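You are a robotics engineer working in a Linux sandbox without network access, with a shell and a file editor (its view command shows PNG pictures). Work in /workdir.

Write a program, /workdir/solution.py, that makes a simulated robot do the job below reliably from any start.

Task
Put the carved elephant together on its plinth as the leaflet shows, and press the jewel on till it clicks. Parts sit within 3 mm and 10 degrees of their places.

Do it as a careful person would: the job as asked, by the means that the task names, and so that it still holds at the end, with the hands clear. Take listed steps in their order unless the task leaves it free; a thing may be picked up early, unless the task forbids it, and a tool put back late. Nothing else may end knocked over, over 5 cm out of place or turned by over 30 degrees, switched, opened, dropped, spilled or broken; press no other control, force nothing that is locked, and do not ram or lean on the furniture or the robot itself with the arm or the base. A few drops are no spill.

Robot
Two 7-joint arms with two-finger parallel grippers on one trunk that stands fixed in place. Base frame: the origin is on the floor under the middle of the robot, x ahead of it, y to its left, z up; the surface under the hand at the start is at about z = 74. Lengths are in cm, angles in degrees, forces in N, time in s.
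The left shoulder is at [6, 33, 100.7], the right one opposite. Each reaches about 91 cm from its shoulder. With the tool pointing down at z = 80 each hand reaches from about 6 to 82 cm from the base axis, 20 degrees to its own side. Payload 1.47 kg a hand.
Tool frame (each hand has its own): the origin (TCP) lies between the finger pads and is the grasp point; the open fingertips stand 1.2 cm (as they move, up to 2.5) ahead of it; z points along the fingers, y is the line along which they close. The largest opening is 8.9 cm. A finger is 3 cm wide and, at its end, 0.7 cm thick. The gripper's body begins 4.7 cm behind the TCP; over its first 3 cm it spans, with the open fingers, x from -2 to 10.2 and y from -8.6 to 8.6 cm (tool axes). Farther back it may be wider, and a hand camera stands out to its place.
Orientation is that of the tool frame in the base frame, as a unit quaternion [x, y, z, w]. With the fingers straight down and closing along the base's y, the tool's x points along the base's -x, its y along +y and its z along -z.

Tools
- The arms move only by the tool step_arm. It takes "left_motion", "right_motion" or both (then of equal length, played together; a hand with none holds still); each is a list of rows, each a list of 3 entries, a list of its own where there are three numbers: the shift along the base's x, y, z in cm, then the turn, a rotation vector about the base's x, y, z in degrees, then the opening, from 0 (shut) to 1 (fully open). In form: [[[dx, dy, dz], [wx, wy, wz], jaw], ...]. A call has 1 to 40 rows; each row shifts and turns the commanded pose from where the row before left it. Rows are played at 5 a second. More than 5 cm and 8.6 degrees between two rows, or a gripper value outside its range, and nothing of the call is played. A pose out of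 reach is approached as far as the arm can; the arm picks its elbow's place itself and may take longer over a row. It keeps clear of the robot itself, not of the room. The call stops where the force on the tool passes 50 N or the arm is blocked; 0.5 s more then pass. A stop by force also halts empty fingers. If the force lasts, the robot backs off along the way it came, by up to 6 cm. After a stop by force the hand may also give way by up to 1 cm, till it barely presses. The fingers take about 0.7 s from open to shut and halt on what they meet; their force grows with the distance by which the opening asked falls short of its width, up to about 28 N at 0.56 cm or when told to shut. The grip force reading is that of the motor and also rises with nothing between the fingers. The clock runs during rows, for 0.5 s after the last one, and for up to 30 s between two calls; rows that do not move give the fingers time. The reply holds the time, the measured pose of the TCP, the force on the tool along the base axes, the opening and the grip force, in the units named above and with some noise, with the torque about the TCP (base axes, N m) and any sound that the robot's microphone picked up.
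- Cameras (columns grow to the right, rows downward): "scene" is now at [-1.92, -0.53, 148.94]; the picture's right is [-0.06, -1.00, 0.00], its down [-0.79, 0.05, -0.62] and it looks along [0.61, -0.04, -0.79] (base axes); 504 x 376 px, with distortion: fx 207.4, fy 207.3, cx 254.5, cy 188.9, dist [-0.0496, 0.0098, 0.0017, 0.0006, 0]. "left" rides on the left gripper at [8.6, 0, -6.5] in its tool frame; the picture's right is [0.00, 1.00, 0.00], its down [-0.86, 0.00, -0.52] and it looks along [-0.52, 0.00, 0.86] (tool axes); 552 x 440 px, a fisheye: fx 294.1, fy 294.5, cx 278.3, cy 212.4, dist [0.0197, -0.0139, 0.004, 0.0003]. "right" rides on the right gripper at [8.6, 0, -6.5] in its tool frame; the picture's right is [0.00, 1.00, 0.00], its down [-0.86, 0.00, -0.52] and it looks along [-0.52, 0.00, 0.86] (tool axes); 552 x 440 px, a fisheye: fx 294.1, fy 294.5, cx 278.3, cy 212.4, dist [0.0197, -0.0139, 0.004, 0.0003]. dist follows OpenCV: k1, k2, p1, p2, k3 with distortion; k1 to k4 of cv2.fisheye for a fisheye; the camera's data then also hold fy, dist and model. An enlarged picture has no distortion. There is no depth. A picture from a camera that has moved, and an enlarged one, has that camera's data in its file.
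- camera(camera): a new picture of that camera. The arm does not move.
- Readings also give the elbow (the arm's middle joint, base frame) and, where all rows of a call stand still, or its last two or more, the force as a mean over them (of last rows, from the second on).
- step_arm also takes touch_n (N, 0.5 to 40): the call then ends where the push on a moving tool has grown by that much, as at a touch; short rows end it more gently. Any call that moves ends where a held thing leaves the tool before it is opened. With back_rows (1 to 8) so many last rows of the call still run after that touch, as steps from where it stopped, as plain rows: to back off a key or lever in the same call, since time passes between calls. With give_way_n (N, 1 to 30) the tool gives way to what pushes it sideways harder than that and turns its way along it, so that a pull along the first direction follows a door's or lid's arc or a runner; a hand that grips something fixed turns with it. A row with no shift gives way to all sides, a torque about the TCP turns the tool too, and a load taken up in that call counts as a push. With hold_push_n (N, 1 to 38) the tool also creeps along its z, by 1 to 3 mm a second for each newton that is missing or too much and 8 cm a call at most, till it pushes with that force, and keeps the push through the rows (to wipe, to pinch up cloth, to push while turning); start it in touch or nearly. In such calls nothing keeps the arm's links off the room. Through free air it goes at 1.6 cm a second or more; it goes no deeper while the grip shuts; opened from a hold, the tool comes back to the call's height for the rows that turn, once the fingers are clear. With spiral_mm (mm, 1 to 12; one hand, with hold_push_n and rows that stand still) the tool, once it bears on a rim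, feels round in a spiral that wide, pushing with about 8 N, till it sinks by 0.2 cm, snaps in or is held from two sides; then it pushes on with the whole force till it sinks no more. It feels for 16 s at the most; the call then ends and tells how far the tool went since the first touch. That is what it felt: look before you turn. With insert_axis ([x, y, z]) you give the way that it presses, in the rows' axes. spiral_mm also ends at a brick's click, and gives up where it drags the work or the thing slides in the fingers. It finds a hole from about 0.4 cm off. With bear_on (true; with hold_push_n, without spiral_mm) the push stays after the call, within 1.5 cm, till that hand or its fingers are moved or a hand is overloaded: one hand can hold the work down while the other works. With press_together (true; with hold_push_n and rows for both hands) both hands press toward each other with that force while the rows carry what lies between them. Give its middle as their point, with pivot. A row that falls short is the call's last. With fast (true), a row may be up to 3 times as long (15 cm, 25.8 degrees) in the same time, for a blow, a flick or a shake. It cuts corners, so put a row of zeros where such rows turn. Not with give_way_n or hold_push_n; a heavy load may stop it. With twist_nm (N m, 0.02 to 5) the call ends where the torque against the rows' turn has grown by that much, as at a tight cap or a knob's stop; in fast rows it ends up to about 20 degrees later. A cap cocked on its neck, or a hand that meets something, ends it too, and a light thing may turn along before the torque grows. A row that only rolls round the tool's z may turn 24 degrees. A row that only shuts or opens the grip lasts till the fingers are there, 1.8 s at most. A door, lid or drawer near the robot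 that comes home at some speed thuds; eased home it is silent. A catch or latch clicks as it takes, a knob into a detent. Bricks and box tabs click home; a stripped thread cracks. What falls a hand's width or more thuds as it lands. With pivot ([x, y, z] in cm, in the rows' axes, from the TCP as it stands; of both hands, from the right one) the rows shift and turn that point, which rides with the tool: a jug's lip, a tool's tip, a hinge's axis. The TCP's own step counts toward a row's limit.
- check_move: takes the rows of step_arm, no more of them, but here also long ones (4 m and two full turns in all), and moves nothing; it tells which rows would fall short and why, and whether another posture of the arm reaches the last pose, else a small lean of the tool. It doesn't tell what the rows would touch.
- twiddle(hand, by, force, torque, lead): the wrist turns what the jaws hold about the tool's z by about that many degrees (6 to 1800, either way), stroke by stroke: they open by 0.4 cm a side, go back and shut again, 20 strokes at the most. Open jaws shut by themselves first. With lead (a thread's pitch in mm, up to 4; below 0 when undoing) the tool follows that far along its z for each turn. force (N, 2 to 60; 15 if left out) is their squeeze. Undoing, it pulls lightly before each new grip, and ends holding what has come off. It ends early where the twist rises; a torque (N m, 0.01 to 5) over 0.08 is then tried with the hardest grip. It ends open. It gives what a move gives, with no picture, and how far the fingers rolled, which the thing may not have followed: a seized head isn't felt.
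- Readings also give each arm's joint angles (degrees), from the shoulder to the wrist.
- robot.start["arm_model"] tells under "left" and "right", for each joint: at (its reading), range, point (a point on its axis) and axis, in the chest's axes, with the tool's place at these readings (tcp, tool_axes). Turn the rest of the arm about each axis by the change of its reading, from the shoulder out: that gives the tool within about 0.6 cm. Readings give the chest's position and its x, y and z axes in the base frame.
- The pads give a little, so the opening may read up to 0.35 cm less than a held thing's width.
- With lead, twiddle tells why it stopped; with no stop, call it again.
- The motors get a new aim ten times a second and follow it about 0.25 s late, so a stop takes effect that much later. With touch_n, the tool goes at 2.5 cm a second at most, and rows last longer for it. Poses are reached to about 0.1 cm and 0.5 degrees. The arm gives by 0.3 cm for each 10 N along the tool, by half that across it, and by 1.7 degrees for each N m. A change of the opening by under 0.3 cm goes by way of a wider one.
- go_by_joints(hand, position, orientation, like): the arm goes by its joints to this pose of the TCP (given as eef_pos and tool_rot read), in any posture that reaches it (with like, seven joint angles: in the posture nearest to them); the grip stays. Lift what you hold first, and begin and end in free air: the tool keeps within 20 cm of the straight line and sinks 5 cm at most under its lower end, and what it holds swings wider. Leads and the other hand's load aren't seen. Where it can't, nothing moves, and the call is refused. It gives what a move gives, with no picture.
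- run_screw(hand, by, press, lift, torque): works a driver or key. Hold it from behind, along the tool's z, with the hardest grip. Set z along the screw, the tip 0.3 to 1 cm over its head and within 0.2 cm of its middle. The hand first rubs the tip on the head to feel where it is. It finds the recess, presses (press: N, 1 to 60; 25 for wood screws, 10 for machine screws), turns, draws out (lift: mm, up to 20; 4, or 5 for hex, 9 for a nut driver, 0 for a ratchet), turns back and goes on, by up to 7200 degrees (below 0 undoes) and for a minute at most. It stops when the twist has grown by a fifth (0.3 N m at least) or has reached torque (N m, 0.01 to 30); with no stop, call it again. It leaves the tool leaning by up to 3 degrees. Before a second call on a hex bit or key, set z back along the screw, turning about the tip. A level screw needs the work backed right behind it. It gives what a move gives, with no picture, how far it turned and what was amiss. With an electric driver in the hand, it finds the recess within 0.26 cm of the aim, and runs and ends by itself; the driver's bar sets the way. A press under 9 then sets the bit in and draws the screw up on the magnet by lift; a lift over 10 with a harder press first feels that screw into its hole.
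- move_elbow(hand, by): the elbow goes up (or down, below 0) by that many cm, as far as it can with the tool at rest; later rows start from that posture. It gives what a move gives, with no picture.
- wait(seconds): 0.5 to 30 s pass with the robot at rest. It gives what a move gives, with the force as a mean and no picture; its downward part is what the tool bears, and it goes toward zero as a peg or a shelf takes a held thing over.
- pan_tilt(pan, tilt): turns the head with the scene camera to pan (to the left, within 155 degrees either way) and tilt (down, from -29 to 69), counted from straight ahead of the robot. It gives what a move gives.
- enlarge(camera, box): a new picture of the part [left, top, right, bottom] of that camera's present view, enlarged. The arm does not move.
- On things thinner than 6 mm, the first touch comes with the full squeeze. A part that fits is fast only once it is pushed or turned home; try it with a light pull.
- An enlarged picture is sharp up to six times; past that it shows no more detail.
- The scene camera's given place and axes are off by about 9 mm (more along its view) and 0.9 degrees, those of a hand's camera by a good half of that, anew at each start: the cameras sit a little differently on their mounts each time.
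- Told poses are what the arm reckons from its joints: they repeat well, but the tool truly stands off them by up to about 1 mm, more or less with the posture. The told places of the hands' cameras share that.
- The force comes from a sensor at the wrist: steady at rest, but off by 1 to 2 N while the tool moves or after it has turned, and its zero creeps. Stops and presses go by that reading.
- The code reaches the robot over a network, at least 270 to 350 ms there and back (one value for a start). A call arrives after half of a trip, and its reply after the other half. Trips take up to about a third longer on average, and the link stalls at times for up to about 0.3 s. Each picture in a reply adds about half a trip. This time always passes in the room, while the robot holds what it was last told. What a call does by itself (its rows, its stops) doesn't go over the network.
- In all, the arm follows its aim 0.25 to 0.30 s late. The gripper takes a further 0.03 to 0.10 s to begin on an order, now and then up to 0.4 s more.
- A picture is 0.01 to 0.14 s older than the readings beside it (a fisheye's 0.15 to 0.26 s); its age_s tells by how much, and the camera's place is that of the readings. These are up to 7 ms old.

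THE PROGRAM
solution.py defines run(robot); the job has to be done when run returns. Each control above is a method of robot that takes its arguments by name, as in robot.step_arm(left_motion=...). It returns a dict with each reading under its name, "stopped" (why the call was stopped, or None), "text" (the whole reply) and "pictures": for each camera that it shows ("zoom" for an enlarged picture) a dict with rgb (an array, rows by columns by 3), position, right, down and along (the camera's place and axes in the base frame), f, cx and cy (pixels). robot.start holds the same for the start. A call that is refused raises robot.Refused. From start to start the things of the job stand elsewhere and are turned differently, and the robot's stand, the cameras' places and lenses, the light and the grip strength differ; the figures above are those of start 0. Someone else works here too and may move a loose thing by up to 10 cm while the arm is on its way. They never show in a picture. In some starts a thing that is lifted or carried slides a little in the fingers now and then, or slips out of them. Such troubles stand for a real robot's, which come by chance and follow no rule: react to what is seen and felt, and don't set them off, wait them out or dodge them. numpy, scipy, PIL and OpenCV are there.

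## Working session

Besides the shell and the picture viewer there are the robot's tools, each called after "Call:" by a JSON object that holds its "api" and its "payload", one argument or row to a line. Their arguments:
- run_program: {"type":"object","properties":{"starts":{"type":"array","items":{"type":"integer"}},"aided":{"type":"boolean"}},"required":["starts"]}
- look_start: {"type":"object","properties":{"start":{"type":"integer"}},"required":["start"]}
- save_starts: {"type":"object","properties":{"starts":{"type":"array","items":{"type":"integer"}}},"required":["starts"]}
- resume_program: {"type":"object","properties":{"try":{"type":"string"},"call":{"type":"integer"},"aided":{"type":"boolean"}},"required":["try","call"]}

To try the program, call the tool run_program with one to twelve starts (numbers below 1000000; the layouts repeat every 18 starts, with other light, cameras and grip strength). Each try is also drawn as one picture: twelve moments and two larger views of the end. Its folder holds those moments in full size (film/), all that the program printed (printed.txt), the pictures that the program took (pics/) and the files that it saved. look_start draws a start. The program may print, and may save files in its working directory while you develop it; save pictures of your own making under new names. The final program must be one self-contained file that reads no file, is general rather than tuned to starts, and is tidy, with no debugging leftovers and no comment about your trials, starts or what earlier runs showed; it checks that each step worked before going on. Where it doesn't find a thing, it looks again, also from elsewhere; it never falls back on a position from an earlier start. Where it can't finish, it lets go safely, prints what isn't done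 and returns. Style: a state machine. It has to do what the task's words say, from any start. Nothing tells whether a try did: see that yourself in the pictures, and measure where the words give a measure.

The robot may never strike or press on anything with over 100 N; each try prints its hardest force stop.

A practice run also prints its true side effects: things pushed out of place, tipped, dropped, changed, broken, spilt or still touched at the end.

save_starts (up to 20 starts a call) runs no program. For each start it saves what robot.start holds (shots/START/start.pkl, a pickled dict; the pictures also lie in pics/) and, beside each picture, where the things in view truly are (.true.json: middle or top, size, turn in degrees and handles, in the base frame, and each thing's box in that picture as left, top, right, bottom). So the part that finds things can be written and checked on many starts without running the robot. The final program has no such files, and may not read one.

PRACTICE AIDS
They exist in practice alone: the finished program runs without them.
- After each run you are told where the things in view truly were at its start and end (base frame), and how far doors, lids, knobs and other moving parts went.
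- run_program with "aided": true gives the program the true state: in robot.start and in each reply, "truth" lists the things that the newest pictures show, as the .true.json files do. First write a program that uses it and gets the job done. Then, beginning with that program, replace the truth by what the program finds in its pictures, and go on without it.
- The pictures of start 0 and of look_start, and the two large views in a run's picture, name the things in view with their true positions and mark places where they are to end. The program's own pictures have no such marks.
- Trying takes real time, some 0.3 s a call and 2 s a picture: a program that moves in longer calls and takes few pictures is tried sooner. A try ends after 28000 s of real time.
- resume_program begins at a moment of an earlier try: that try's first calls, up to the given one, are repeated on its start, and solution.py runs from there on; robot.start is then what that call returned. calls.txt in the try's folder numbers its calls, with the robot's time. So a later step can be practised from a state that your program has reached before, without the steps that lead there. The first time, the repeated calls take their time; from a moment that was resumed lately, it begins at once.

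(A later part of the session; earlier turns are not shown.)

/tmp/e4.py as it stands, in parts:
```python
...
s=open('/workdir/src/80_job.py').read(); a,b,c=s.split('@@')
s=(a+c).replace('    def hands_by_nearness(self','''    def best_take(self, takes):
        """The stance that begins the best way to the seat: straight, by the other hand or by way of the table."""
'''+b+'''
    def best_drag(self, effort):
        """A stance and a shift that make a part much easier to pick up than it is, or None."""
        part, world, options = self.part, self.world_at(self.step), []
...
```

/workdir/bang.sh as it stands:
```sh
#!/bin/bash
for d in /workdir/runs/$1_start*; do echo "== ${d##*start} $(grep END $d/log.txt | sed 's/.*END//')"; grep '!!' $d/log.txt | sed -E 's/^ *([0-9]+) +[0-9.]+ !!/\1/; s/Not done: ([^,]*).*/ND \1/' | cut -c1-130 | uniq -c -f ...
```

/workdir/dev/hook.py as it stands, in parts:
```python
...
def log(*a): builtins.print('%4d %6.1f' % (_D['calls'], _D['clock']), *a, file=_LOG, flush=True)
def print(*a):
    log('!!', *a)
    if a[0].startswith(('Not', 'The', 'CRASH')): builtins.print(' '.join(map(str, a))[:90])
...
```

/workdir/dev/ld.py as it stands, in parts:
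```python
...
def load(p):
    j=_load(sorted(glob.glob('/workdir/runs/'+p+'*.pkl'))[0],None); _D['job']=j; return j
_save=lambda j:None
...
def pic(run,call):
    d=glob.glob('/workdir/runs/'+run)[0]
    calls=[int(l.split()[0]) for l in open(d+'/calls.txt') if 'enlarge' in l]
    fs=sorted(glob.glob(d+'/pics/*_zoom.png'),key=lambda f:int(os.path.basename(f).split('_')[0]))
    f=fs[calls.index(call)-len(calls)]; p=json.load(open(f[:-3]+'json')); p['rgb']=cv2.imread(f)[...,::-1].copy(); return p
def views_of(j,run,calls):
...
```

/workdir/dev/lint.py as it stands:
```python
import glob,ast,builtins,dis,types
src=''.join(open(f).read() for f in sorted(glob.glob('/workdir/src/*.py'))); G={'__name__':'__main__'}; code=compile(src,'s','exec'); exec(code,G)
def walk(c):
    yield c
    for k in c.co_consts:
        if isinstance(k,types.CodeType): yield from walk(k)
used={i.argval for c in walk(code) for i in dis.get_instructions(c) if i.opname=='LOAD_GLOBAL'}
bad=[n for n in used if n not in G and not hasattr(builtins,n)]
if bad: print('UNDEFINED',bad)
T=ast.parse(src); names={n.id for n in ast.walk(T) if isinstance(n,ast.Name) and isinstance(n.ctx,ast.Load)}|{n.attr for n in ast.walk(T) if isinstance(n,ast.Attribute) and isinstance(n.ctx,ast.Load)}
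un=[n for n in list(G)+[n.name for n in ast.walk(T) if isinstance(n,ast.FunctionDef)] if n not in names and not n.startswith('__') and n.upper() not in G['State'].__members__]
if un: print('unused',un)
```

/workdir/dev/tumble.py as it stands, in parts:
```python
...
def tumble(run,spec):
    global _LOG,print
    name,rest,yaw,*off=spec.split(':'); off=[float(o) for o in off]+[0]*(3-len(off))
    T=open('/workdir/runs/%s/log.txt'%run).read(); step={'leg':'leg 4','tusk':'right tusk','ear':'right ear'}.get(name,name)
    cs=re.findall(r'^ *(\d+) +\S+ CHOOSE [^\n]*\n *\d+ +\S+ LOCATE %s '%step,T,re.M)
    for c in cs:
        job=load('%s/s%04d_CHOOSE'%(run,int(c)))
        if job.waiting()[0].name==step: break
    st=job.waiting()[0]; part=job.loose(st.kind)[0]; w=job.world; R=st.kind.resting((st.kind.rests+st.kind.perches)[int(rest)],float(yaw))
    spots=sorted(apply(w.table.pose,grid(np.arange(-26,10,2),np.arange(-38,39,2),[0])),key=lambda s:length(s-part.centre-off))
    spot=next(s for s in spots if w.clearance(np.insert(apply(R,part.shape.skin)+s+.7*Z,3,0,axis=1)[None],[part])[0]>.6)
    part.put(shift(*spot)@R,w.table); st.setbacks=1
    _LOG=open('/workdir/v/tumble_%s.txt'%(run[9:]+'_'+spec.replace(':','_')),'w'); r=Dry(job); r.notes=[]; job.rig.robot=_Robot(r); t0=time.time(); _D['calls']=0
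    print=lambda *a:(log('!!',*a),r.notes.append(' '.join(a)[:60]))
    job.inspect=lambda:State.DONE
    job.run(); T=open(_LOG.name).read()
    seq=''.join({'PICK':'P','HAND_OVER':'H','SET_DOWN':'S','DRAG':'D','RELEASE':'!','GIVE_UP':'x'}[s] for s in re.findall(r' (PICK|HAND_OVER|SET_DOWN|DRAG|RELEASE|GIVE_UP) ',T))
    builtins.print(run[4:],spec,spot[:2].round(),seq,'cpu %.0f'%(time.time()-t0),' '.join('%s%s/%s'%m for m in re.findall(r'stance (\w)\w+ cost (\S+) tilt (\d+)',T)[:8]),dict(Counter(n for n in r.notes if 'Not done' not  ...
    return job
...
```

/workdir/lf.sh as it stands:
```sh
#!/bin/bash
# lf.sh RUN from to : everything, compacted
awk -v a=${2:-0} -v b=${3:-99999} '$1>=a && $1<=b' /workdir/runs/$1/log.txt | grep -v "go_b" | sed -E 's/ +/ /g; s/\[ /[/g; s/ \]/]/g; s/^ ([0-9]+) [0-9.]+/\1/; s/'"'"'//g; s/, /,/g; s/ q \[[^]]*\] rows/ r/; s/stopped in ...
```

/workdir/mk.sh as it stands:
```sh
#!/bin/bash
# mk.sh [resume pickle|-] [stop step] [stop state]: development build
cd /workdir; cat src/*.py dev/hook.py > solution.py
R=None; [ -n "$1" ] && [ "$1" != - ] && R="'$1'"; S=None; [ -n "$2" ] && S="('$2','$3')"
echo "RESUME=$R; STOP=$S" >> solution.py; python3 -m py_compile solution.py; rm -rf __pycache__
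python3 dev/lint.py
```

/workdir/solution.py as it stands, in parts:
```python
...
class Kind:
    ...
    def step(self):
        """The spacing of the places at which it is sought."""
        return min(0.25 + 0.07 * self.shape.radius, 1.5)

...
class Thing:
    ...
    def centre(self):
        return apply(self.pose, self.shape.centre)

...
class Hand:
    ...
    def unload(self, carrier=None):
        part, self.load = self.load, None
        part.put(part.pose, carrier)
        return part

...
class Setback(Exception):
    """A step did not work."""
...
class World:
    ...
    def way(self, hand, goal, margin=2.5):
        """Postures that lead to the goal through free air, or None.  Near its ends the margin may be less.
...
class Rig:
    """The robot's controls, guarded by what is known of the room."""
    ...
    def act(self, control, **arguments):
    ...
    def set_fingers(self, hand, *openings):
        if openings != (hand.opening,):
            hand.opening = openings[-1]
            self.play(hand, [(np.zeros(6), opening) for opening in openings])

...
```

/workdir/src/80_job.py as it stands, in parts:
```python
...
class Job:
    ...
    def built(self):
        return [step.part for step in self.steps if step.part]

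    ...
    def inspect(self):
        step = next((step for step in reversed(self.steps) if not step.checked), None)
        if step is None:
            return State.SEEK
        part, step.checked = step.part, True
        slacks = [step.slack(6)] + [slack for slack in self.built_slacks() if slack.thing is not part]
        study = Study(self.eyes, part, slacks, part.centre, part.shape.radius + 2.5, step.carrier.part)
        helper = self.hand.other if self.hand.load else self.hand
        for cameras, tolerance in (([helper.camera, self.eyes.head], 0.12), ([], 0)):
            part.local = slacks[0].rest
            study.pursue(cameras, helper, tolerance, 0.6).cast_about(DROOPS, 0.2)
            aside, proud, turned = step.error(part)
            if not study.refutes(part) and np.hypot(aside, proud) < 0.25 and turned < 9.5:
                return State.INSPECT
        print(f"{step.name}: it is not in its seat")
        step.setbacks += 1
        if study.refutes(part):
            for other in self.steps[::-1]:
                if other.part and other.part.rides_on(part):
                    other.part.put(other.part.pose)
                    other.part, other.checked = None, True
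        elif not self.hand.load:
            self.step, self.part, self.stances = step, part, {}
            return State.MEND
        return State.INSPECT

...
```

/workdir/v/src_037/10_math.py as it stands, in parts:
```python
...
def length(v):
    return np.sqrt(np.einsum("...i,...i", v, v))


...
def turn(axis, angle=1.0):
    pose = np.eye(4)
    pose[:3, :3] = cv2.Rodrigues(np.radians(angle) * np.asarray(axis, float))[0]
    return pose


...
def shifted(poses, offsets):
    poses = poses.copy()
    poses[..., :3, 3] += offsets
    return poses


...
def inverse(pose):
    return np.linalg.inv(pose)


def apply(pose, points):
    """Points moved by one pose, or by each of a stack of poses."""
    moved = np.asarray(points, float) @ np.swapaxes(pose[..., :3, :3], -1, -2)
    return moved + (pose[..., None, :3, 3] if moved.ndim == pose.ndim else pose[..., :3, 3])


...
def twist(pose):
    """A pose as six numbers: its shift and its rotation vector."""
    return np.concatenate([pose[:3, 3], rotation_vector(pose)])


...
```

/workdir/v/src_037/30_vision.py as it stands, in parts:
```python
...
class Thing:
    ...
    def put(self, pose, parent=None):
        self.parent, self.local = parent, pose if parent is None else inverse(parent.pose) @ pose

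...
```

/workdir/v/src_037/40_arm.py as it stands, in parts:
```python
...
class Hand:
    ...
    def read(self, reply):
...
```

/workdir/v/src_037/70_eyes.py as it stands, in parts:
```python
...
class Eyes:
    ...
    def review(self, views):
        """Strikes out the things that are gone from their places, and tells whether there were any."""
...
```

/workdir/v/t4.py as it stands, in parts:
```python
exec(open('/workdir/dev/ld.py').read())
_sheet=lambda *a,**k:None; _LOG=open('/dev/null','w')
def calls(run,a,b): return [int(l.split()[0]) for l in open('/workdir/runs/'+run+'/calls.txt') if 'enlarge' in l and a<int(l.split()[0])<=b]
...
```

Call:
{"api": "run_program", "payload": {
  "starts": [214,215,216,219,222,224,229,231]
}}

```text
start 214: the program ran to its end; ended at 1551 s after 900 calls; force stops 0; side effects: none; picture: runs/038_start214/film.png
truly, at the start (base frame, cm): oval plinth middle [53.6, 1.1, 74.9], turned -130.0 degrees; elephant leg middle [61.7, 14.2, 77.2], turned -98.0 degrees; elephant leg middle [87.5, 26.1, 77.2], turned -102.0 degrees; elephant leg middle [41.5, 21.9, 77.2], turned 150.0 degrees; elephant leg middle [61.4, 30.6, 77.2], turned -50.0 degrees; elephant body middle [53.8, 31.7, 77.9], turned 95.0 degrees; elephant head middle [67.8, -24.5, 77.0], turned -72.0 degrees; elephant ear middle [58.8, -24.4, 78.1], turned 90.0 degrees; elephant ear middle [58.8, -31.0, 78.1], turned 90.0 degrees; elephant tail middle [43.9, -40.6, 74.5], turned -42.0 degrees; wooden tusk middle [74.6, -36.3, 75.7], turned -80.0 degrees; wooden tusk middle [79.5, -35.4, 75.7], turned -80.0 degrees; saddle middle [54.9, 17.7, 76.2], turned -156.0 degrees; lotus cup middle [47.4, -13.4, 75.5], turned 23.0 degrees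; flame jewel middle [53.1, -13.7, 75.7], turned -1.0 degrees; ear holder middle [58.7, -31.0, 76.6], turned -90.0 degrees
truly, at the end (base frame, cm): oval plinth middle [53.6, 1.1, 74.9], turned -130.0 degrees; elephant leg middle [54.4, 4.3, 78.0], turned 12.0 degrees; elephant leg middle [50.5, -0.3, 78.0], turned -112.0 degrees; elephant leg middle [56.7, 2.4, 78.0], turned 65.0 degrees; elephant leg middle [52.8, -2.2, 78.0], turned 151.0 degrees; elephant body middle [52.5, -0.4, 84.3], turned -130.0 degrees; elephant head middle [47.2, -6.6, 85.6], turned -132.0 degrees; elephant ear middle [46.9, -3.2, 85.8], turned 48.0 degrees; elephant ear middle [50.6, -6.5, 85.8], turned -131.0 degrees; elephant tail middle [57.1, 5.1, 84.2], turned -130.0 degrees; wooden tusk middle [47.9, -9.6, 83.6], turned -13.0 degrees; wooden tusk middle [44.1, -6.2, 83.6], turned 108.0 degrees; saddle middle [53.7, 1.1, 85.1], turned -130.0 degrees; lotus cup middle [53.7, 1.0, 88.8], turned -40.0 degrees; flame jewel middle [53.7, 1.0, 91.1], turned 94.0 degrees; ear holder middle [58.7, -30.9, 76.6], turned -90.0 degrees
The elephant is together and the jewel has clicked.

start 215: the program ran to its end; ended at 1493 s after 870 calls; force stops 0; side effects: none; picture: runs/038_start215/film.png
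truly, at the start (base frame, cm): oval plinth middle [56.2, -7.7, 74.9], turned 151.0 degrees; elephant leg middle [52.5, 24.0, 77.2], turned -146.0 degrees; elephant leg middle [44.4, 7.5, 77.2], turned 27.0 degrees; elephant leg middle [75.6, 26.2, 77.2], turned 142.0 degrees; elephant leg middle [38.3, 34.8, 77.2], turned 148.0 degrees; elephant body middle [38.8, 24.9, 77.9], turned -34.0 degrees; elephant head middle [54.7, -27.1, 77.0], turned -118.0 degrees; elephant ear middle [45.7, -26.2, 78.1], turned 89.0 degrees; elephant ear middle [45.6, -32.8, 78.1], turned 89.0 degrees; elephant tail middle [58.0, -33.9, 74.5], turned -92.0 degrees; wooden tusk middle [54.0, -40.2, 75.7], turned -99.0 degrees; wooden tusk middle [58.9, -40.9, 75.7], turned -99.0 degrees; saddle middle [39.6, -2.2, 76.2], turned 33.0 degrees; lotus cup middle [34.0, -15.0, 75.5], turned -168.0 degrees; flame jewel middle [32.1, -28.2, 75.7], turned -55.0 degrees; ear holder middle [45.5, -32.8, 76.6], turned -91.0 degrees
truly, at the end (base frame, cm): oval plinth middle [56.2, -7.7, 74.9], turned 151.0 degrees; elephant leg middle [52.9, -7.6, 78.0], turned -70.0 degrees; elephant leg middle [59.6, -7.9, 78.0], turned 58.0 degrees; elephant leg middle [54.4, -5.0, 78.0], turned 25.0 degrees; elephant leg middle [58.1, -10.5, 78.0], turned 148.0 degrees; elephant body middle [54.6, -6.9, 84.3], turned 151.0 degrees; elephant head middle [47.5, -3.0, 85.6], turned 152.0 degrees; elephant ear middle [50.7, -2.0, 85.8], turned -29.0 degrees; elephant ear middle [48.4, -6.3, 85.8], turned 152.0 degrees; elephant tail middle [60.9, -10.4, 84.2], turned 151.0 degrees; wooden tusk middle [44.7, -4.4, 83.7], turned -90.0 degrees; wooden tusk middle [47.1, 0.1, 83.6], turned 32.0 degrees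; saddle middle [56.3, -7.8, 85.1], turned -29.0 degrees; lotus cup middle [56.2, -7.9, 88.8], turned -119.0 degrees; flame jewel middle [56.2, -7.9, 91.1], turned -99.0 degrees; ear holder middle [45.5, -32.8, 76.6], turned -91.0 degrees
The elephant is together and the jewel has clicked.

start 216: the program ran to its end; ended at 1534 s after 875 calls; force stops 0; side effects: none; picture: runs/038_start216/film.png
truly, at the start (base frame, cm): oval plinth middle [60.6, -2.1, 74.9], turned -1.0 degrees; elephant leg middle [55.6, 11.7, 77.2], turned 141.0 degrees; elephant leg middle [59.4, 16.5, 77.2], turned 169.0 degrees; elephant leg middle [62.8, -14.4, 77.2], turned -49.0 degrees; elephant leg middle [60.7, 11.0, 77.2], turned -166.0 degrees; elephant body middle [48.9, 24.2, 77.9], turned 111.0 degrees; elephant head middle [68.2, -27.1, 77.0], turned -102.0 degrees; elephant ear middle [57.4, -25.4, 78.1], turned 79.0 degrees; elephant ear middle [56.2, -31.9, 78.1], turned 79.0 degrees; elephant tail middle [64.2, -9.3, 74.5], turned -76.0 degrees; wooden tusk middle [75.4, -42.6, 75.7], turned -115.0 degrees; wooden tusk middle [80.0, -44.8, 75.7], turned -115.0 degrees; saddle middle [43.0, -18.4, 76.2], turned 26.0 degrees; lotus cup middle [52.6, -13.0, 75.5], turned 96.0 degrees; flame jewel middle [45.7, 3.3, 75.7], turned -39.0 degrees; ear holder middle [56.1, -31.9, 76.6], turned -101.0 degrees
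truly, at the end (base frame, cm): oval plinth middle [60.6, -2.1, 74.9], turned -1.0 degrees; elephant leg middle [63.6, -3.7, 78.0], turned -159.0 degrees; elephant leg middle [63.7, -0.6, 78.0], turned -131.0 degrees; elephant leg middle [57.7, -0.5, 78.0], turned 26.0 degrees; elephant leg middle [57.6, -3.6, 78.0], turned -137.0 degrees; elephant body middle [58.8, -2.1, 84.3], turned 180.0 degrees; elephant head middle [50.7, -2.1, 85.6], turned 179.0 degrees; elephant ear middle [53.1, 0.4, 85.8], turned -1.0 degrees; elephant ear middle [53.0, -4.5, 85.8], turned 179.0 degrees; elephant tail middle [66.0, -2.2, 84.2], turned 180.0 degrees; wooden tusk middle [48.8, -4.6, 83.6], turned -62.0 degrees; wooden tusk middle [48.9, 0.6, 83.6], turned 59.0 degrees; saddle middle [60.7, -2.1, 85.1], turned 0.0 degrees; lotus cup middle [60.7, -2.2, 88.8], turned 0.0 degrees; flame jewel middle [60.7, -2.2, 91.1], turned 96.0 degrees; ear holder middle [56.2, -31.9, 76.6], turned -101.0 degrees
The elephant is together and the jewel has clicked.

start 219: the program ran to its end; ended at 1674 s after 939 calls; force stops 0; side effects: none; picture: runs/038_start219/film.png
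truly, at the start (base frame, cm): oval plinth middle [66.9, -4.1, 74.9], turned 61.0 degrees; elephant leg middle [82.0, 28.9, 77.2], turned 116.0 degrees; elephant leg middle [52.8, 7.2, 77.2], turned -172.0 degrees; elephant leg middle [84.5, 34.1, 77.2], turned 136.0 degrees; elephant leg middle [42.2, -4.8, 77.2], turned 158.0 degrees; elephant body middle [46.5, 18.9, 77.9], turned -14.0 degrees; elephant head middle [66.4, -26.0, 77.0], turned -129.0 degrees; elephant ear middle [44.8, -23.7, 78.1], turned 112.0 degrees; elephant ear middle [47.2, -29.8, 78.1], turned 112.0 degrees; elephant tail middle [59.7, -46.6, 74.5], turned 69.0 degrees; wooden tusk middle [76.0, -34.9, 75.7], turned -105.0 degrees; wooden tusk middle [80.8, -36.2, 75.7], turned -105.0 degrees; saddle middle [60.4, 23.0, 76.2], turned 145.0 degrees; lotus cup middle [61.3, 10.9, 75.5], turned 143.0 degrees; flame jewel middle [50.6, -10.1, 75.7], turned 94.0 degrees; ear holder middle [47.2, -29.9, 76.6], turned -68.0 degrees
truly, at the end (base frame, cm): oval plinth middle [66.9, -4.1, 74.9], turned 61.0 degrees; elephant leg middle [64.1, -5.9, 78.0], turned 87.0 degrees; elephant leg middle [69.7, -2.2, 78.0], turned -142.0 degrees; elephant leg middle [67.0, -0.7, 78.0], turned 107.0 degrees; elephant leg middle [66.7, -7.4, 78.0], turned -7.0 degrees; elephant body middle [65.9, -5.6, 84.3], turned -119.0 degrees; elephant head middle [62.0, -12.7, 85.6], turned -120.0 degrees; elephant ear middle [65.3, -11.9, 85.8], turned -119.0 degrees; elephant ear middle [61.0, -9.4, 85.8], turned 60.0 degrees; elephant tail middle [69.4, 0.6, 84.2], turned -119.0 degrees; wooden tusk middle [63.3, -15.6, 83.6], turned 0.0 degrees; wooden tusk middle [58.8, -13.0, 83.6], turned 122.0 degrees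; saddle middle [66.9, -4.0, 85.1], turned 61.0 degrees; lotus cup middle [66.9, -4.0, 88.8], turned 150.0 degrees; flame jewel middle [66.9, -4.0, 91.1], turned 4.0 degrees; ear holder middle [47.2, -30.0, 76.6], turned -68.0 degrees
The elephant is together and the jewel has clicked.

start 222: the program ran to its end; ended at 1512 s after 899 calls; force stops 0; side effects: none; picture: runs/038_start222/film.png
truly, at the start (base frame, cm): oval plinth middle [46.3, -4.0, 74.9], turned 177.0 degrees; elephant leg middle [41.1, 10.7, 77.2], turned -137.0 degrees; elephant leg middle [35.1, 12.6, 77.2], turned 49.0 degrees; elephant leg middle [52.3, 31.0, 77.2], turned 161.0 degrees; elephant leg middle [59.2, -8.6, 77.2], turned 69.0 degrees; elephant body middle [49.7, 11.8, 78.0], turned -91.0 degrees; elephant head middle [62.2, -30.8, 77.0], turned -89.0 degrees; elephant ear middle [47.2, -30.4, 78.1], turned 97.0 degrees; elephant ear middle [48.0, -36.9, 78.1], turned 97.0 degrees; elephant tail middle [64.3, -12.2, 74.5], turned 141.0 degrees; wooden tusk middle [64.2, -41.4, 75.7], turned -81.0 degrees; wooden tusk middle [69.1, -40.6, 75.7], turned -81.0 degrees; saddle middle [31.8, 4.9, 76.2], turned -23.0 degrees; lotus cup middle [34.5, -13.9, 75.5], turned 20.0 degrees; flame jewel middle [38.3, -34.3, 75.7], turned 153.0 degrees; leg holder middle [59.0, 18.0, 75.0], turned -90.0 degrees
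truly, at the end (base frame, cm): oval plinth middle [46.3, -4.0, 74.9], turned 177.0 degrees; elephant leg middle [49.4, -2.7, 78.0], turned -36.0 degrees; elephant leg middle [49.2, -5.7, 78.0], turned 165.0 degrees; elephant leg middle [43.2, -5.4, 78.0], turned -37.0 degrees; elephant leg middle [43.4, -2.4, 78.0], turned -37.0 degrees; elephant body middle [44.4, -3.9, 84.3], turned 177.0 degrees; elephant head middle [36.3, -3.4, 85.6], turned 176.0 degrees; elephant ear middle [38.5, -6.0, 85.8], turned 178.0 degrees; elephant ear middle [38.8, -1.2, 85.8], turned -5.0 degrees; elephant tail middle [51.6, -4.3, 84.2], turned 177.0 degrees; wooden tusk middle [34.3, -5.9, 83.6], turned -64.0 degrees; wooden tusk middle [34.6, -0.8, 83.7], turned 57.0 degrees; saddle middle [46.3, -4.0, 85.1], turned -3.0 degrees; lotus cup middle [46.3, -4.0, 88.8], turned 177.0 degrees; flame jewel middle [46.3, -4.0, 91.1], turned 105.0 degrees; ear holder middle [47.9, -36.9, 76.6], turned -83.0 degrees
The elephant is together and the jewel has clicked.

start 224: the program ran to its end; ended at 1356 s after 820 calls; force stops 0; side effects: none; picture: runs/038_start224/film.png
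truly, at the start (base frame, cm): oval plinth middle [51.1, 0.3, 74.9], turned -71.0 degrees; elephant leg middle [40.7, 18.1, 77.2], turned 21.0 degrees; elephant leg middle [31.0, -2.2, 77.2], turned -161.0 degrees; elephant leg middle [67.9, 29.1, 77.2], turned -9.0 degrees; elephant leg middle [39.9, -6.9, 77.2], turned -28.0 degrees; elephant body middle [36.2, 30.8, 77.9], turned 160.0 degrees; elephant head middle [62.0, -21.5, 77.0], turned -92.0 degrees; elephant ear middle [40.4, -16.2, 78.1], turned 86.0 degrees; elephant ear middle [39.9, -22.8, 78.1], turned 86.0 degrees; elephant tail middle [30.4, -37.2, 74.5], turned -66.0 degrees; wooden tusk middle [50.2, -40.3, 75.7], turned -101.0 degrees; wooden tusk middle [55.1, -41.3, 75.7], turned -101.0 degrees; saddle middle [36.7, 4.8, 76.2], turned -124.0 degrees; lotus cup middle [62.8, 0.4, 75.5], turned -166.0 degrees; flame jewel middle [53.9, -13.5, 75.7], turned -25.0 degrees; ear holder middle [39.9, -22.8, 76.6], turned -94.0 degrees
truly, at the end (base frame, cm): oval plinth middle [51.1, 0.3, 74.9], turned -71.0 degrees; elephant leg middle [51.6, 3.6, 78.0], turned 85.0 degrees; elephant leg middle [53.5, -2.1, 78.0], turned -112.0 degrees; elephant leg middle [48.7, 2.6, 78.0], turned 26.0 degrees; elephant leg middle [50.6, -3.1, 78.0], turned 51.0 degrees; elephant body middle [50.5, 2.0, 84.3], turned 109.0 degrees; elephant head middle [47.9, 9.7, 85.6], turned 108.0 degrees; elephant ear middle [50.9, 8.2, 85.8], turned -72.0 degrees; elephant ear middle [46.3, 6.7, 85.8], turned 108.0 degrees; elephant tail middle [52.8, -4.8, 84.2], turned 109.0 degrees; wooden tusk middle [44.9, 10.6, 83.6], turned -132.0 degrees; wooden tusk middle [49.8, 12.2, 83.6], turned -14.0 degrees; saddle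 middle [51.1, 0.2, 85.1], turned -71.0 degrees; lotus cup middle [51.1, 0.2, 88.8], turned -161.0 degrees; flame jewel middle [51.1, 0.2, 91.1], turned 38.0 degrees; ear holder middle [39.9, -22.8, 76.6], turned -94.0 degrees
The elephant is together and the jewel has clicked.

start 229: the program ran to its end; ended at 1443 s after 834 calls; force stops 0; side effects: none; picture: runs/038_start229/film.png
truly, at the start (base frame, cm): oval plinth middle [51.3, -4.9, 74.9], turned -2.0 degrees; elephant leg middle [79.7, 27.9, 77.2], turned 1.0 degrees; elephant leg middle [64.3, -3.3, 77.2], turned 22.0 degrees; elephant leg middle [58.2, 5.7, 77.2], turned 35.0 degrees; elephant leg middle [38.9, 8.1, 77.2], turned -124.0 degrees; elephant body middle [46.0, 27.2, 77.9], turned -14.0 degrees; elephant head middle [62.5, -18.6, 77.0], turned -97.0 degrees; elephant ear middle [38.8, -16.9, 78.1], turned 104.0 degrees; elephant ear middle [40.4, -23.3, 78.1], turned 104.0 degrees; elephant tail middle [58.4, -11.7, 74.5], turned -109.0 degrees; wooden tusk middle [65.1, -39.0, 75.7], turned -52.0 degrees; wooden tusk middle [69.1, -35.9, 75.7], turned -52.0 degrees; saddle middle [36.1, -2.5, 76.2], turned 169.0 degrees; lotus cup middle [52.2, 17.6, 75.5], turned -99.0 degrees; flame jewel middle [48.7, 11.9, 75.7], turned -168.0 degrees; ear holder middle [40.3, -23.3, 76.6], turned -76.0 degrees
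truly, at the end (base frame, cm): oval plinth middle [51.3, -4.9, 74.9], turned -2.0 degrees; elephant leg middle [48.3, -3.3, 78.0], turned 89.0 degrees; elephant leg middle [48.2, -6.3, 78.0], turned 169.0 degrees; elephant leg middle [54.3, -3.5, 78.0], turned 152.0 degrees; elephant leg middle [54.2, -6.5, 78.0], turned 99.0 degrees; elephant body middle [49.4, -4.8, 84.3], turned 178.0 degrees; elephant head middle [41.3, -4.6, 85.6], turned 177.0 degrees; elephant ear middle [43.5, -7.2, 85.8], turned 178.0 degrees; elephant ear middle [43.7, -2.3, 85.8], turned -3.0 degrees; elephant tail middle [56.5, -5.0, 84.2], turned 178.0 degrees; wooden tusk middle [39.4, -7.1, 83.6], turned 117.0 degrees; wooden tusk middle [39.6, -2.0, 83.6], turned 58.0 degrees; saddle middle [51.3, -4.9, 85.1], turned -1.0 degrees; lotus cup middle [51.3, -4.9, 88.8], turned -2.0 degrees; flame jewel middle [51.3, -4.9, 91.1], turned 145.0 degrees; ear holder middle [40.4, -23.3, 76.6], turned -77.0 degrees
The elephant is together and the jewel has clicked.

start 231: the program ran to its end; ended at 1572 s after 910 calls; force stops 0; side effects: none; picture: runs/038_start231/film.png
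truly, at the start (base frame, cm): oval plinth middle [70.4, -10.8, 74.9], turned -36.0 degrees; elephant leg middle [55.0, 10.4, 77.2], turned 114.0 degrees; elephant leg middle [49.8, 20.3, 77.2], turned -65.0 degrees; elephant leg middle [54.5, -11.7, 77.2], turned -32.0 degrees; elephant leg middle [64.7, 1.8, 77.2], turned 77.0 degrees; elephant body middle [62.1, 15.7, 78.0], turned -89.0 degrees; elephant head middle [77.3, -27.1, 77.0], turned -92.0 degrees; elephant ear middle [61.0, -32.5, 78.1], turned 103.0 degrees; elephant ear middle [62.5, -38.9, 78.1], turned 103.0 degrees; elephant tail middle [53.1, -27.9, 74.5], turned -143.0 degrees; wooden tusk middle [83.7, -38.1, 75.7], turned -75.0 degrees; wooden tusk middle [88.5, -36.9, 75.7], turned -75.0 degrees; saddle middle [49.2, -0.9, 76.2], turned -129.0 degrees; lotus cup middle [49.2, 12.7, 75.5], turned -18.0 degrees; flame jewel middle [54.6, -21.1, 75.7], turned -76.0 degrees; ear holder middle [62.4, -38.9, 76.6], turned -77.0 degrees
truly, at the end (base frame, cm): oval plinth middle [70.4, -10.8, 74.9], turned -36.0 degrees; elephant leg middle [68.8, -7.8, 78.0], turned 137.0 degrees; elephant leg middle [73.7, -11.4, 78.0], turned 0.0 degrees; elephant leg middle [71.9, -13.8, 78.0], turned -128.0 degrees; elephant leg middle [67.0, -10.3, 78.0], turned 177.0 degrees; elephant body middle [68.8, -9.7, 84.3], turned 143.0 degrees; elephant head middle [62.3, -4.9, 85.6], turned 144.0 degrees; elephant ear middle [62.7, -8.2, 85.8], turned 144.0 degrees; elephant ear middle [65.6, -4.3, 85.8], turned -37.0 degrees; elephant tail middle [74.6, -14.0, 84.2], turned 143.0 degrees; wooden tusk middle [59.3, -5.9, 83.6], turned 84.0 degrees; wooden tusk middle [62.3, -1.7, 83.6], turned 24.0 degrees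; saddle middle [70.3, -10.9, 85.1], turned 143.0 degrees; lotus cup middle [70.3, -10.8, 88.8], turned 143.0 degrees; flame jewel middle [70.3, -10.8, 91.1], turned 127.0 degrees
The elephant is together and the jewel has clicked.
```

```bash
cd /workdir; ./bang.sh 038 | grep -v "together" | cut -c1-70; ls runs/038_start214 | grep -v -E "^[sd][0-9]{4}_"; for d in runs/03[78]_start*; do awk '/RELEASE jewel/{f=1} f' $d/log.txt | grep " fit " | sed -E 's/.*fit ([a-z]+).*err \[ *([^]]*)\].*/\1 \2/'; done | awk '{d=sqrt($2*$2+$3*$3); if(d>m[$1])m[$1]=d; if($4>a[$1])a[$1]=$4} END{for(k in m) printf "%s %.2f cm %.1f deg; ",k,m[k],a[k]}'
```

```text
== 214  real 2209 cpu 348
617 tail: the fingers did not get hold of the tail
2x 735 cup: its square hole is not in line with the peg; turning it on
== 215  real 2268 cpu 433
160 leg 3: the part has shifted in the fingers
564 right ear: the ear slipped out of the fingers
650 tail: the part has shifted in the fingers
745 cup: its square hole is not in line with the peg; turning it on by
== 216  real 2126 cpu 359
2x 400 left tusk: the left arm has no free way
736 cup: its square hole is not in line with the peg; turning it on by
== 219  right tusk (real 2309 cpu 420)
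 real 2370 cpu 435
2x 651 tail: the tail slipped out of the fingers
798 cup: its square hole is not in line with the peg; turning it on by
892 right tusk: it is not in its seat
892 right tusk: it cannot be set right
== 222  real 2121 cpu 364
214 leg 4: the part stopped 0.9 cm short of its seat
245 leg 4: the part has shifted in the fingers
392 head: the head slipped out of the fingers
772 cup: its square hole is not in line with the peg; turning it on by
== 224  real 1970 cpu 342
612 tail: the fingers did not get hold of the tail
== 229  real 2094 cpu 359
324 head: the part is not where it was
697 cup: its square hole is not in line with the peg; turning it on by
== 231  real 2107 cpu 323
591 right ear: the part has shifted in the fingers
2x 736 cup: its square hole is not in line with the peg; turning it on
calls.txt
film
film.png
log.txt
pics
printed.txt
solution.py
tail 0.14 cm 7.6 deg; ear 0.36 cm 5.3 deg; leg 0.18 cm 3.9 deg; body 0.14 cm 1.3 deg; tusk 0.30 cm 10.1 deg; jewel 0.14 cm 1.9 deg; saddle 0.11 cm 1.0 deg; cup 0.12 cm 2.9 deg; head 0.12 cm 2.9 deg; 
```

```bash
cd /workdir && W=150 ./lf.sh 038_start219 880 912 | grep -v " step " | head -24; echo; W=140 ./lf.sh 038_start216 385 440 | grep -v " step " | grep -v -E "RECOVER|SEEK|CHOOSE|fit" | head -24; ls runs/038_start219/d08[89]* runs/038_start219/d090*
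```

```text
880 fit cup [r,s] moved [.01 -.05 -.03 -1.74 -.82 -.41] d.056 sup [.82 .81] ref [.8 .4] err [.07 -.02 1.68] 
880 INSPECT jewel 
882 fit tail [r,s] moved [-.05 -.01 .09 -.23 -6.32 -.3] d.086 sup [.93 1.] ref [.79 .4] err [.08 .1 6.22] 
882 INSPECT jewel 
884 fit ear [r,s] moved [.09 -.02 -0. -3.24 .71 .28] d.090 sup [.87 .89] ref [.86 .82] err [.05 .02 3.51] 
884 INSPECT jewel 
886 fit ear [r,s] moved [.01 .03 .04 -3.86 -.51 .66] d.067 sup [.91 .88] ref [.87 .82] err [.03 .03 4.17] 
886 INSPECT jewel 
888 fit tusk [r,s] moved [-.18 -.06 -.01 -7.02 -2.26 -.17] d.117 sup [.64 .79] ref [.84 .83] err [.18 -.03 7.52] 
888 fit tusk [r,s] moved [.07 -.01 -.06 -.23 -.99 .01] d.117 sup [.73 .77] ref [.85 .81] err [.17 -.25 9.82] 
892 fit tusk [r,s,r,r] moved [0. -.08 .28 -.24 -1.84 .12] d.058 sup [.78 .78] ref [.89 .81] err [.11 .03 10.13] 
892 !! right tusk: it is not in its seat
892 MEND right tusk 
892 !! right tusk: it cannot be set right
892 RECOVER right tusk 
892 SEEK right tusk 
900 INSPECT right tusk 
905 fit tusk [l,s,l] moved [-.13 .06 -.03 -4.64 -4.44 -.15] d.057 sup [.81 .84] ref [.86 .83] err [.16 .03 6.39] 
905 INSPECT right tusk 
907 fit tusk [l,s] moved [-.02 -.14 .02 4.83 -1.58 .13] d.092 sup [.9 .8] ref [.88 .8] err [.13 .05 4.94] 
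907 INSPECT right tusk 
909 fit head [l,s] moved [-.07 0. .03 -.42 .47 .08] d.102 sup [.87 .8] ref [.78 .39] err [.07 .03 .75] 
909 INSPECT right tusk 
911 fit saddle [l,s] moved [.01 -.02 .04 .73 -.06 .44] d.079 sup [.9 .73] ref [.78 .4] err [.03 .05 .97] 

395 ROUTE left tusk 
397 stance left cost 1.8 tilt 68 tip [.19 .28 .71] dir [-.35 -.36 -.86]
397 CARRY left tusk 
400 !! left tusk: the left arm has no free way
407 ROUTE left tusk 
409 stance left cost 2.4 tilt 68 tip [.19 .27 .7] dir [-.35 -.36 -.86]
409 CARRY left tusk 
410 !! left tusk: the left arm has no free way
417 ROUTE left tusk 
424 stance left cost 2.6 tilt 68 tip [.18 .25 .71] dir [-.35 -.36 -.86]
424 CARRY left tusk 
431 ALIGN left tusk 
438 INSERT left tusk 
440 VERIFY left tusk 
runs/038_start219/d0880_inspect_cup.jpg
runs/038_start219/d0882_inspect_tail.jpg
runs/038_start219/d0884_inspect_ear.jpg
runs/038_start219/d0886_inspect_ear.jpg
runs/038_start219/d0888_inspect_tusk.jpg
runs/038_start219/d0892_inspect_tusk.jpg
runs/038_start219/d0905_inspect_tusk.jpg
runs/038_start219/d0907_inspect_tusk.jpg
runs/038_start219/d0909_inspect_head.jpg
```

```bash
cd /workdir && export OMP_NUM_THREADS=1 OPENBLAS_NUM_THREADS=1 && cat src/60_rig.py && awk '$1>=392 && $1<=428' runs/038_start216/log.txt | grep -E "go_b|REFUSED|step" | sed -E 's/ +/ /g; s/ F \[[^]]*\]//' | cut -c1-110
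```

```text
# ------------------------------------------------------------------ moving

class Refusal(Setback):
    """The robot would not do what it was asked."""


def least_width(width):
    """Fingers that close farther than this do not hold a part where it is so wide."""
    return max(0.25, 0.85 * width - 0.45)


class Rig:
    """The robot's controls, guarded by what is known of the room."""
    SQUEEZE = 0.47

    def __init__(self, robot):
        self.robot, self.steady, self.clicked = robot, True, False
        self.hands = left, right = [Hand(robot.start, name) for name in ("left", "right")]
        left.other, right.other = right, left
        self.world = World(self.hands, None, [])

    def ask(self, control, **arguments):
        try:
            reply = getattr(self.robot, control)(**arguments)
        except self.robot.Refused as refusal:
            raise Refusal(f"the robot refused: {refusal}") from None
        self.clicked |= bool(re.search("heard.*(snap|click)", reply["text"]))
        return reply

    def act(self, control, **arguments):
        reply = self.ask(control, **arguments)
        self.steady = control != "go_by_joints"
        for hand in self.hands:
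            hand.read(reply)
        for hand in self.hands:
            if hand.load and hand.width < hand.load_width - 0.25:
                if self.squeeze(hand, hand.width, least_width(hand.load_width)):
                    raise Setback("the part has shifted in the fingers")
                raise Setback(f"the {hand.unload().kind.name} slipped out of the fingers")
        return reply

    def settle(self):
        if not self.steady:
            self.act("wait", seconds=0.5)

    def play(self, hand, rows, **options):
        rows = [[list(map(float, six[:3])), list(map(float, six[3:])), float(opening / FULL_OPENING)]
                for six, opening in rows]
        return self.act("step_arm", **{f"{hand.name}_motion": rows}, **options)

    def set_fingers(self, hand, *openings):
        if openings != (hand.opening,):
            hand.opening = openings[-1]
            self.play(hand, [(np.zeros(6), opening) for opening in openings])

    def glide(self, hand, goal, first=2.0, last=2.0, **options):
        """Moves the tool straight to a pose; the first and the last rows are so long at most."""
        self.settle()
        start = hand.tool.pose
        six = np.concatenate([goal[:3, 3] - start[:3, 3], rotation_vector(goal @ inverse(start))])
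        size, marks = max(length(six[:3]), length(six[3:]) / 4, 0.01), [0]
        fastest = 0.5 if options else 2.0
        while marks[-1] < size:
            row = first if first == last else min(first + 0.3 * marks[-1], last + 0.15 * (size - marks[-1]))
            marks.append(min(size, marks[-1] + max(min(row, fastest), size / 39)))
        return self.play(hand, [(six * row / size, hand.opening) for row in np.diff(marks)], **options)

    def sweep(self, hand, goal, **options):
        """Glides through what should be free air."""
        stopped = self.glide(hand, goal, **options)["stopped"]
        if stopped or length(hand.tool.pose[:3, 3] - goal[:3, 3]) > 0.6:
            raise Setback(stopped or "the arm fell short")

    def travel(self, hand, posture):
        """Takes an arm to a posture round all obstacles."""
        if np.abs(posture - hand.posture).max() > 4:
            self.follow(hand, self.find_way(hand, posture))

    def find_way(self, hand, posture):
        """A roomy way, or else a narrow one.  The other arm, if empty, gives way if it has to."""
        way = self.world.way(hand, posture) or self.world.way(hand, posture, NARROW)
        if way is None and not hand.other.load:
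            self.follow(hand.other, self.world.way(hand.other, REST_POSTURE, NARROW) or [])
            way = self.world.way(hand, posture, NARROW)
        if way is None:
            hand.arm.refused.append(np.array([hand.posture, posture]))
            raise Setback(f"the {hand.name} arm has no free way")
        return way

    def follow(self, hand, way):
        """Takes an arm through some postures.  A stretch that the robot refuses is cut into shorter ones."""
        for posture in way:
            start, pose = hand.posture, hand.arm.forward(posture[None])[0][0]
            hand.trail.append(start)
            try:
                reply = self.act("go_by_joints", hand=hand.name, position=pose[:3, 3].tolist(), like=posture.tolist(),
                                 orientation=Rotation.from_matrix(pose[:3, :3]).as_quat().tolist())
            except Refusal:
                if length((posture - start) * hand.arm.LEVERS) > 10:
                    self.follow(hand, [(start + posture) / 2, posture])
                    continue
                reply = self.glide(hand, pose, touch_n=6)
            if reply["stopped"] or np.abs(hand.posture - posture).max() > 25:
                hand.arm.refused.append(np.array([start, way[-1]]))
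                raise Setback(reply["stopped"] or f"the {hand.name} arm strayed from its way")

    def park(self, *hands):
        for hand in hands:
            self.travel(hand, REST_POSTURE)

    def squeeze(self, hand, width, least):
        """Closes the fingers bit by bit till they bear on something, and tells whether it is wide enough.

        They press no harder than needed, so that a part that slips is not shot away.
        """
        hand.load_width = 0
        for _ in range(6):
            hand.opening = width - self.SQUEEZE if width > 0.65 else 0
            stopped = self.play(hand, [(np.zeros(6), hand.opening)])["stopped"]
            if hand.width < least or not stopped and (hand.opening == 0 or hand.width > width - 0.06):
                break
            width = hand.width
        hand.load_width = hand.width
        return hand.width >= least

    def seize(self, hand, part, width):
        """Closes the fingers on a part; if it is not between them, they open again."""
        opening = hand.opening
        if not self.squeeze(hand, width, least_width(width)) or hand.width > width + 0.22:
            self.set_fingers(hand, opening)
            raise Setback(f"the fingers did not get hold of the {part.kind.name}")
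        part.put(part.pose, hand.tool)
        hand.load, hand.tries = part, 0

    def let_go(self, hand):
        self.set_fingers(hand, hand.width + 0.1, hand.width + 0.45, opening_for(hand.width))


 392 718.7 step l [60.05 -2.2 99.73] w 1.7 q [ 26 27 4 78 12 66 156] rows 15 {'touch_n': 3.5} 
 393 720.0 step l [60.05 -2.2 99.73] w 0.85 q [ 26 27 3 78 12 66 156] rows 1 
 394 722.0 step r [60.9 -5.1 97.49] w 6.14 q [-13 34 20 110 97 80 144] rows 3 
 395 724.6 step r [ 59.96 -12.03 96.65] w 6.14 q [-19 33 17 112 92 86 144] rows 8 
 398 729.9 go_b r [ 47.71 -41.17 117.98] w 6.14 q [-32 -17 14 102 10 84 18] dq 4 
 399 731.4 go_b r [ 41.13 -25.07 115.91] w 6.14 q [-40 -27 37 104 16 98 -1] dq 2 
 400 734.6 go_b r [ 41.15 -25.12 115.89] w 6.14 q [-38 -26 36 104 15 98 0] dq 0 
 410 746.6 go_b r [ 41.16 -25.12 115.9 ] w 6.14 q [-40 -26 37 104 16 98 -1] dq 2 
 422 757.4 go_b r [ 51.85 -16.18 112.45] w 6.14 q [ 3 -18 0 126 56 57 42] dq 0 
 425 761.7 go_b r [ 41.15 -25.12 115.89] w 6.14 q [-40 -27 37 104 16 98 -1] dq 2 
 426 765.3 go_b l [37.2 -4.13 82.03] w 0.85 q [ 66 33 -8 97 -16 76 126] dq 1 
 427 767.6 go_b l [ 43.08 -5.07 100.2 ] w 0.85 q [ 52 39 26 78 -65 117 66] dq 1 
 428 769.0 go_b l [46.58 -7.11 90.16] w 0.85 q [ 53 53 22 69 -67 112 69] dq 2 
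```

```bash
cd /workdir && export OMP_NUM_THREADS=1 OPENBLAS_NUM_THREADS=1 && sed -i 's/turned < 9.5:/turned < 10:/' src/80_job.py && ./mk.sh - && cat > v/t5.py <<'E'
exec(open('/workdir/dev/ld.py').read())
_sheet=lambda *a,**k:None; _LOG=open('/dev/null','w')
def calls(run,a,b): return [int(l.split()[0]) for l in open('/workdir/runs/'+run+'/calls.txt') if 'enlarge' in l and a<int(l.split()[0])<=b]
rng=np.random.default_rng(1)
for run in sys.argv[1:]:
    T=open('/workdir/runs/%s/log.txt'%run).read()
    cs=[int(c) for c in re.findall(r'SEEK[^\n]*\n(?:[^\n]*go_b[^\n]*\n)* *(\d+) +\S+ CHOOSE',T)]
    for c in cs[::3]:
        j=load('%s/s%04d_CHOOSE'%(run,c)); V=views_of(j,run,calls(run,c-6,c)); p=j.steps[0].part; P=p.pose; n=len(j.world.things)
        a=rng.uniform(0,360); d=rng.uniform(1.5,10); y=rng.uniform(-35,35)
        p.put(shifted(P@turn(Z,y),apply(turn(Z,a),d*X)),j.world.table); t0=time.time()
        try: ch=j.eyes.review(V)
        except Setback as e: ch=str(e)
        e=twist(inverse(P)@p.pose); print(run[-3:],c,len(j.built()),'d %.1f y %.0f'%(d,y),ch,'err %.2f %.1f'%(length(e[:3]),length(e[3:])),n-len(j.world.things),'%.0fs'%(time.time()-t0),flush=True)
E
(python3 v/t5.py 038_start214 038_start222 > v/o1 2>&1 & python3 v/t5.py 038_start231 037_start205 > v/o2 2>&1; wait); cat v/o1 v/o2
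```

```text
214 94 2 d 9.6 y -25 True err 0.06 0.7 0 1s
214 235 5 d 4.2 y -5 True err 0.10 0.5 0 1s
214 370 8 d 5.0 y 3 True err 0.02 0.3 0 2s
214 550 11 d 7.9 y 3 True err 0.06 0.4 0 2s
214 704 13 d 8.2 y -14 True err 0.09 0.5 0 2s
214 810 14 d 2.6 y -7 True err 0.04 0.3 0 2s
222 92 2 d 3.7 y 18 True err 0.12 0.2 0 1s
222 225 4 d 5.6 y 34 True err 0.03 0.4 0 1s
222 336 6 d 7.7 y 3 True err 0.02 0.4 0 1s
222 515 9 d 2.9 y 33 True err 0.12 0.3 0 2s
222 670 12 d 2.5 y 9 True err 0.02 0.1 0 2s
222 816 14 d 6.7 y 29 True err 0.05 0.1 0 2s
231 94 2 d 9.6 y -25 True err 0.03 0.5 0 1s
231 233 5 d 4.2 y -5 True err 0.09 0.2 0 2s
231 376 8 d 5.0 y 3 True err 0.07 0.1 0 2s
231 557 11 d 7.9 y 3 True err 0.08 0.2 0 3s
231 707 13 d 8.2 y -14 True err 0.10 0.2 0 3s
231 817 14 d 2.6 y -7 True err 0.10 0.2 0 3s
205 139 3 d 3.7 y 18 True err 0.03 0.3 0 1s
205 266 6 d 5.6 y 34 True err 0.10 0.2 0 1s
205 442 9 d 7.7 y 3 True err 0.03 0.2 0 1s
205 600 12 d 2.9 y 33 True err 0.11 0.4 0 2s
205 734 13 d 2.5 y 9 True err 0.02 0.4 0 2s
```

```bash
cd /workdir && sed -i "s/^DROPS = .*/DROPS = {'right ear': (0, 60)}/" dev/x_drop.py && cat > dev/x_slip.py <<'E'

_follow = Rig.follow; _slips = {}
def _follow2(rig, hand, way):
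    job = _D['job']
    if job.steps and not _slips:
        rng = np.random.default_rng(int(abs(job.steps[0].part.centre[0]) * 1e5))
        names = [s.name for s in job.steps[1:] if s.name not in ('right ear', 'leg 1', 'leg 2')]
        _slips.update({str(n): rng.uniform(.3, 1) for n in rng.choice(names, 4, replace=False)}, none=0)
    if hand.load and way and job.state.name in ('CARRY', 'HAND_OVER') and job.step.name in _slips:
        f = _slips.pop(job.step.name); _follow(rig, hand, way[:-1]); _follow(rig, hand, [hand.posture + f * (way[-1] - hand.posture)])
        log('!! TEST SLIP', job.step.name, 'at', hand.load.centre, 'plinth dist %.0f' % length((hand.load.centre - job.steps[0].part.centre)[:2]))
        hand.unload(); rig.set_fingers(hand, min(8.8, hand.width + 1.2)); rig.act('wait', seconds=1); raise Setback('dropped for test')
    return _follow(rig, hand, way)
Rig.follow = _follow2
E
./mk.sh - && cat dev/x_drop.py dev/x_slip.py >> solution.py
```

```text
(no output)
```

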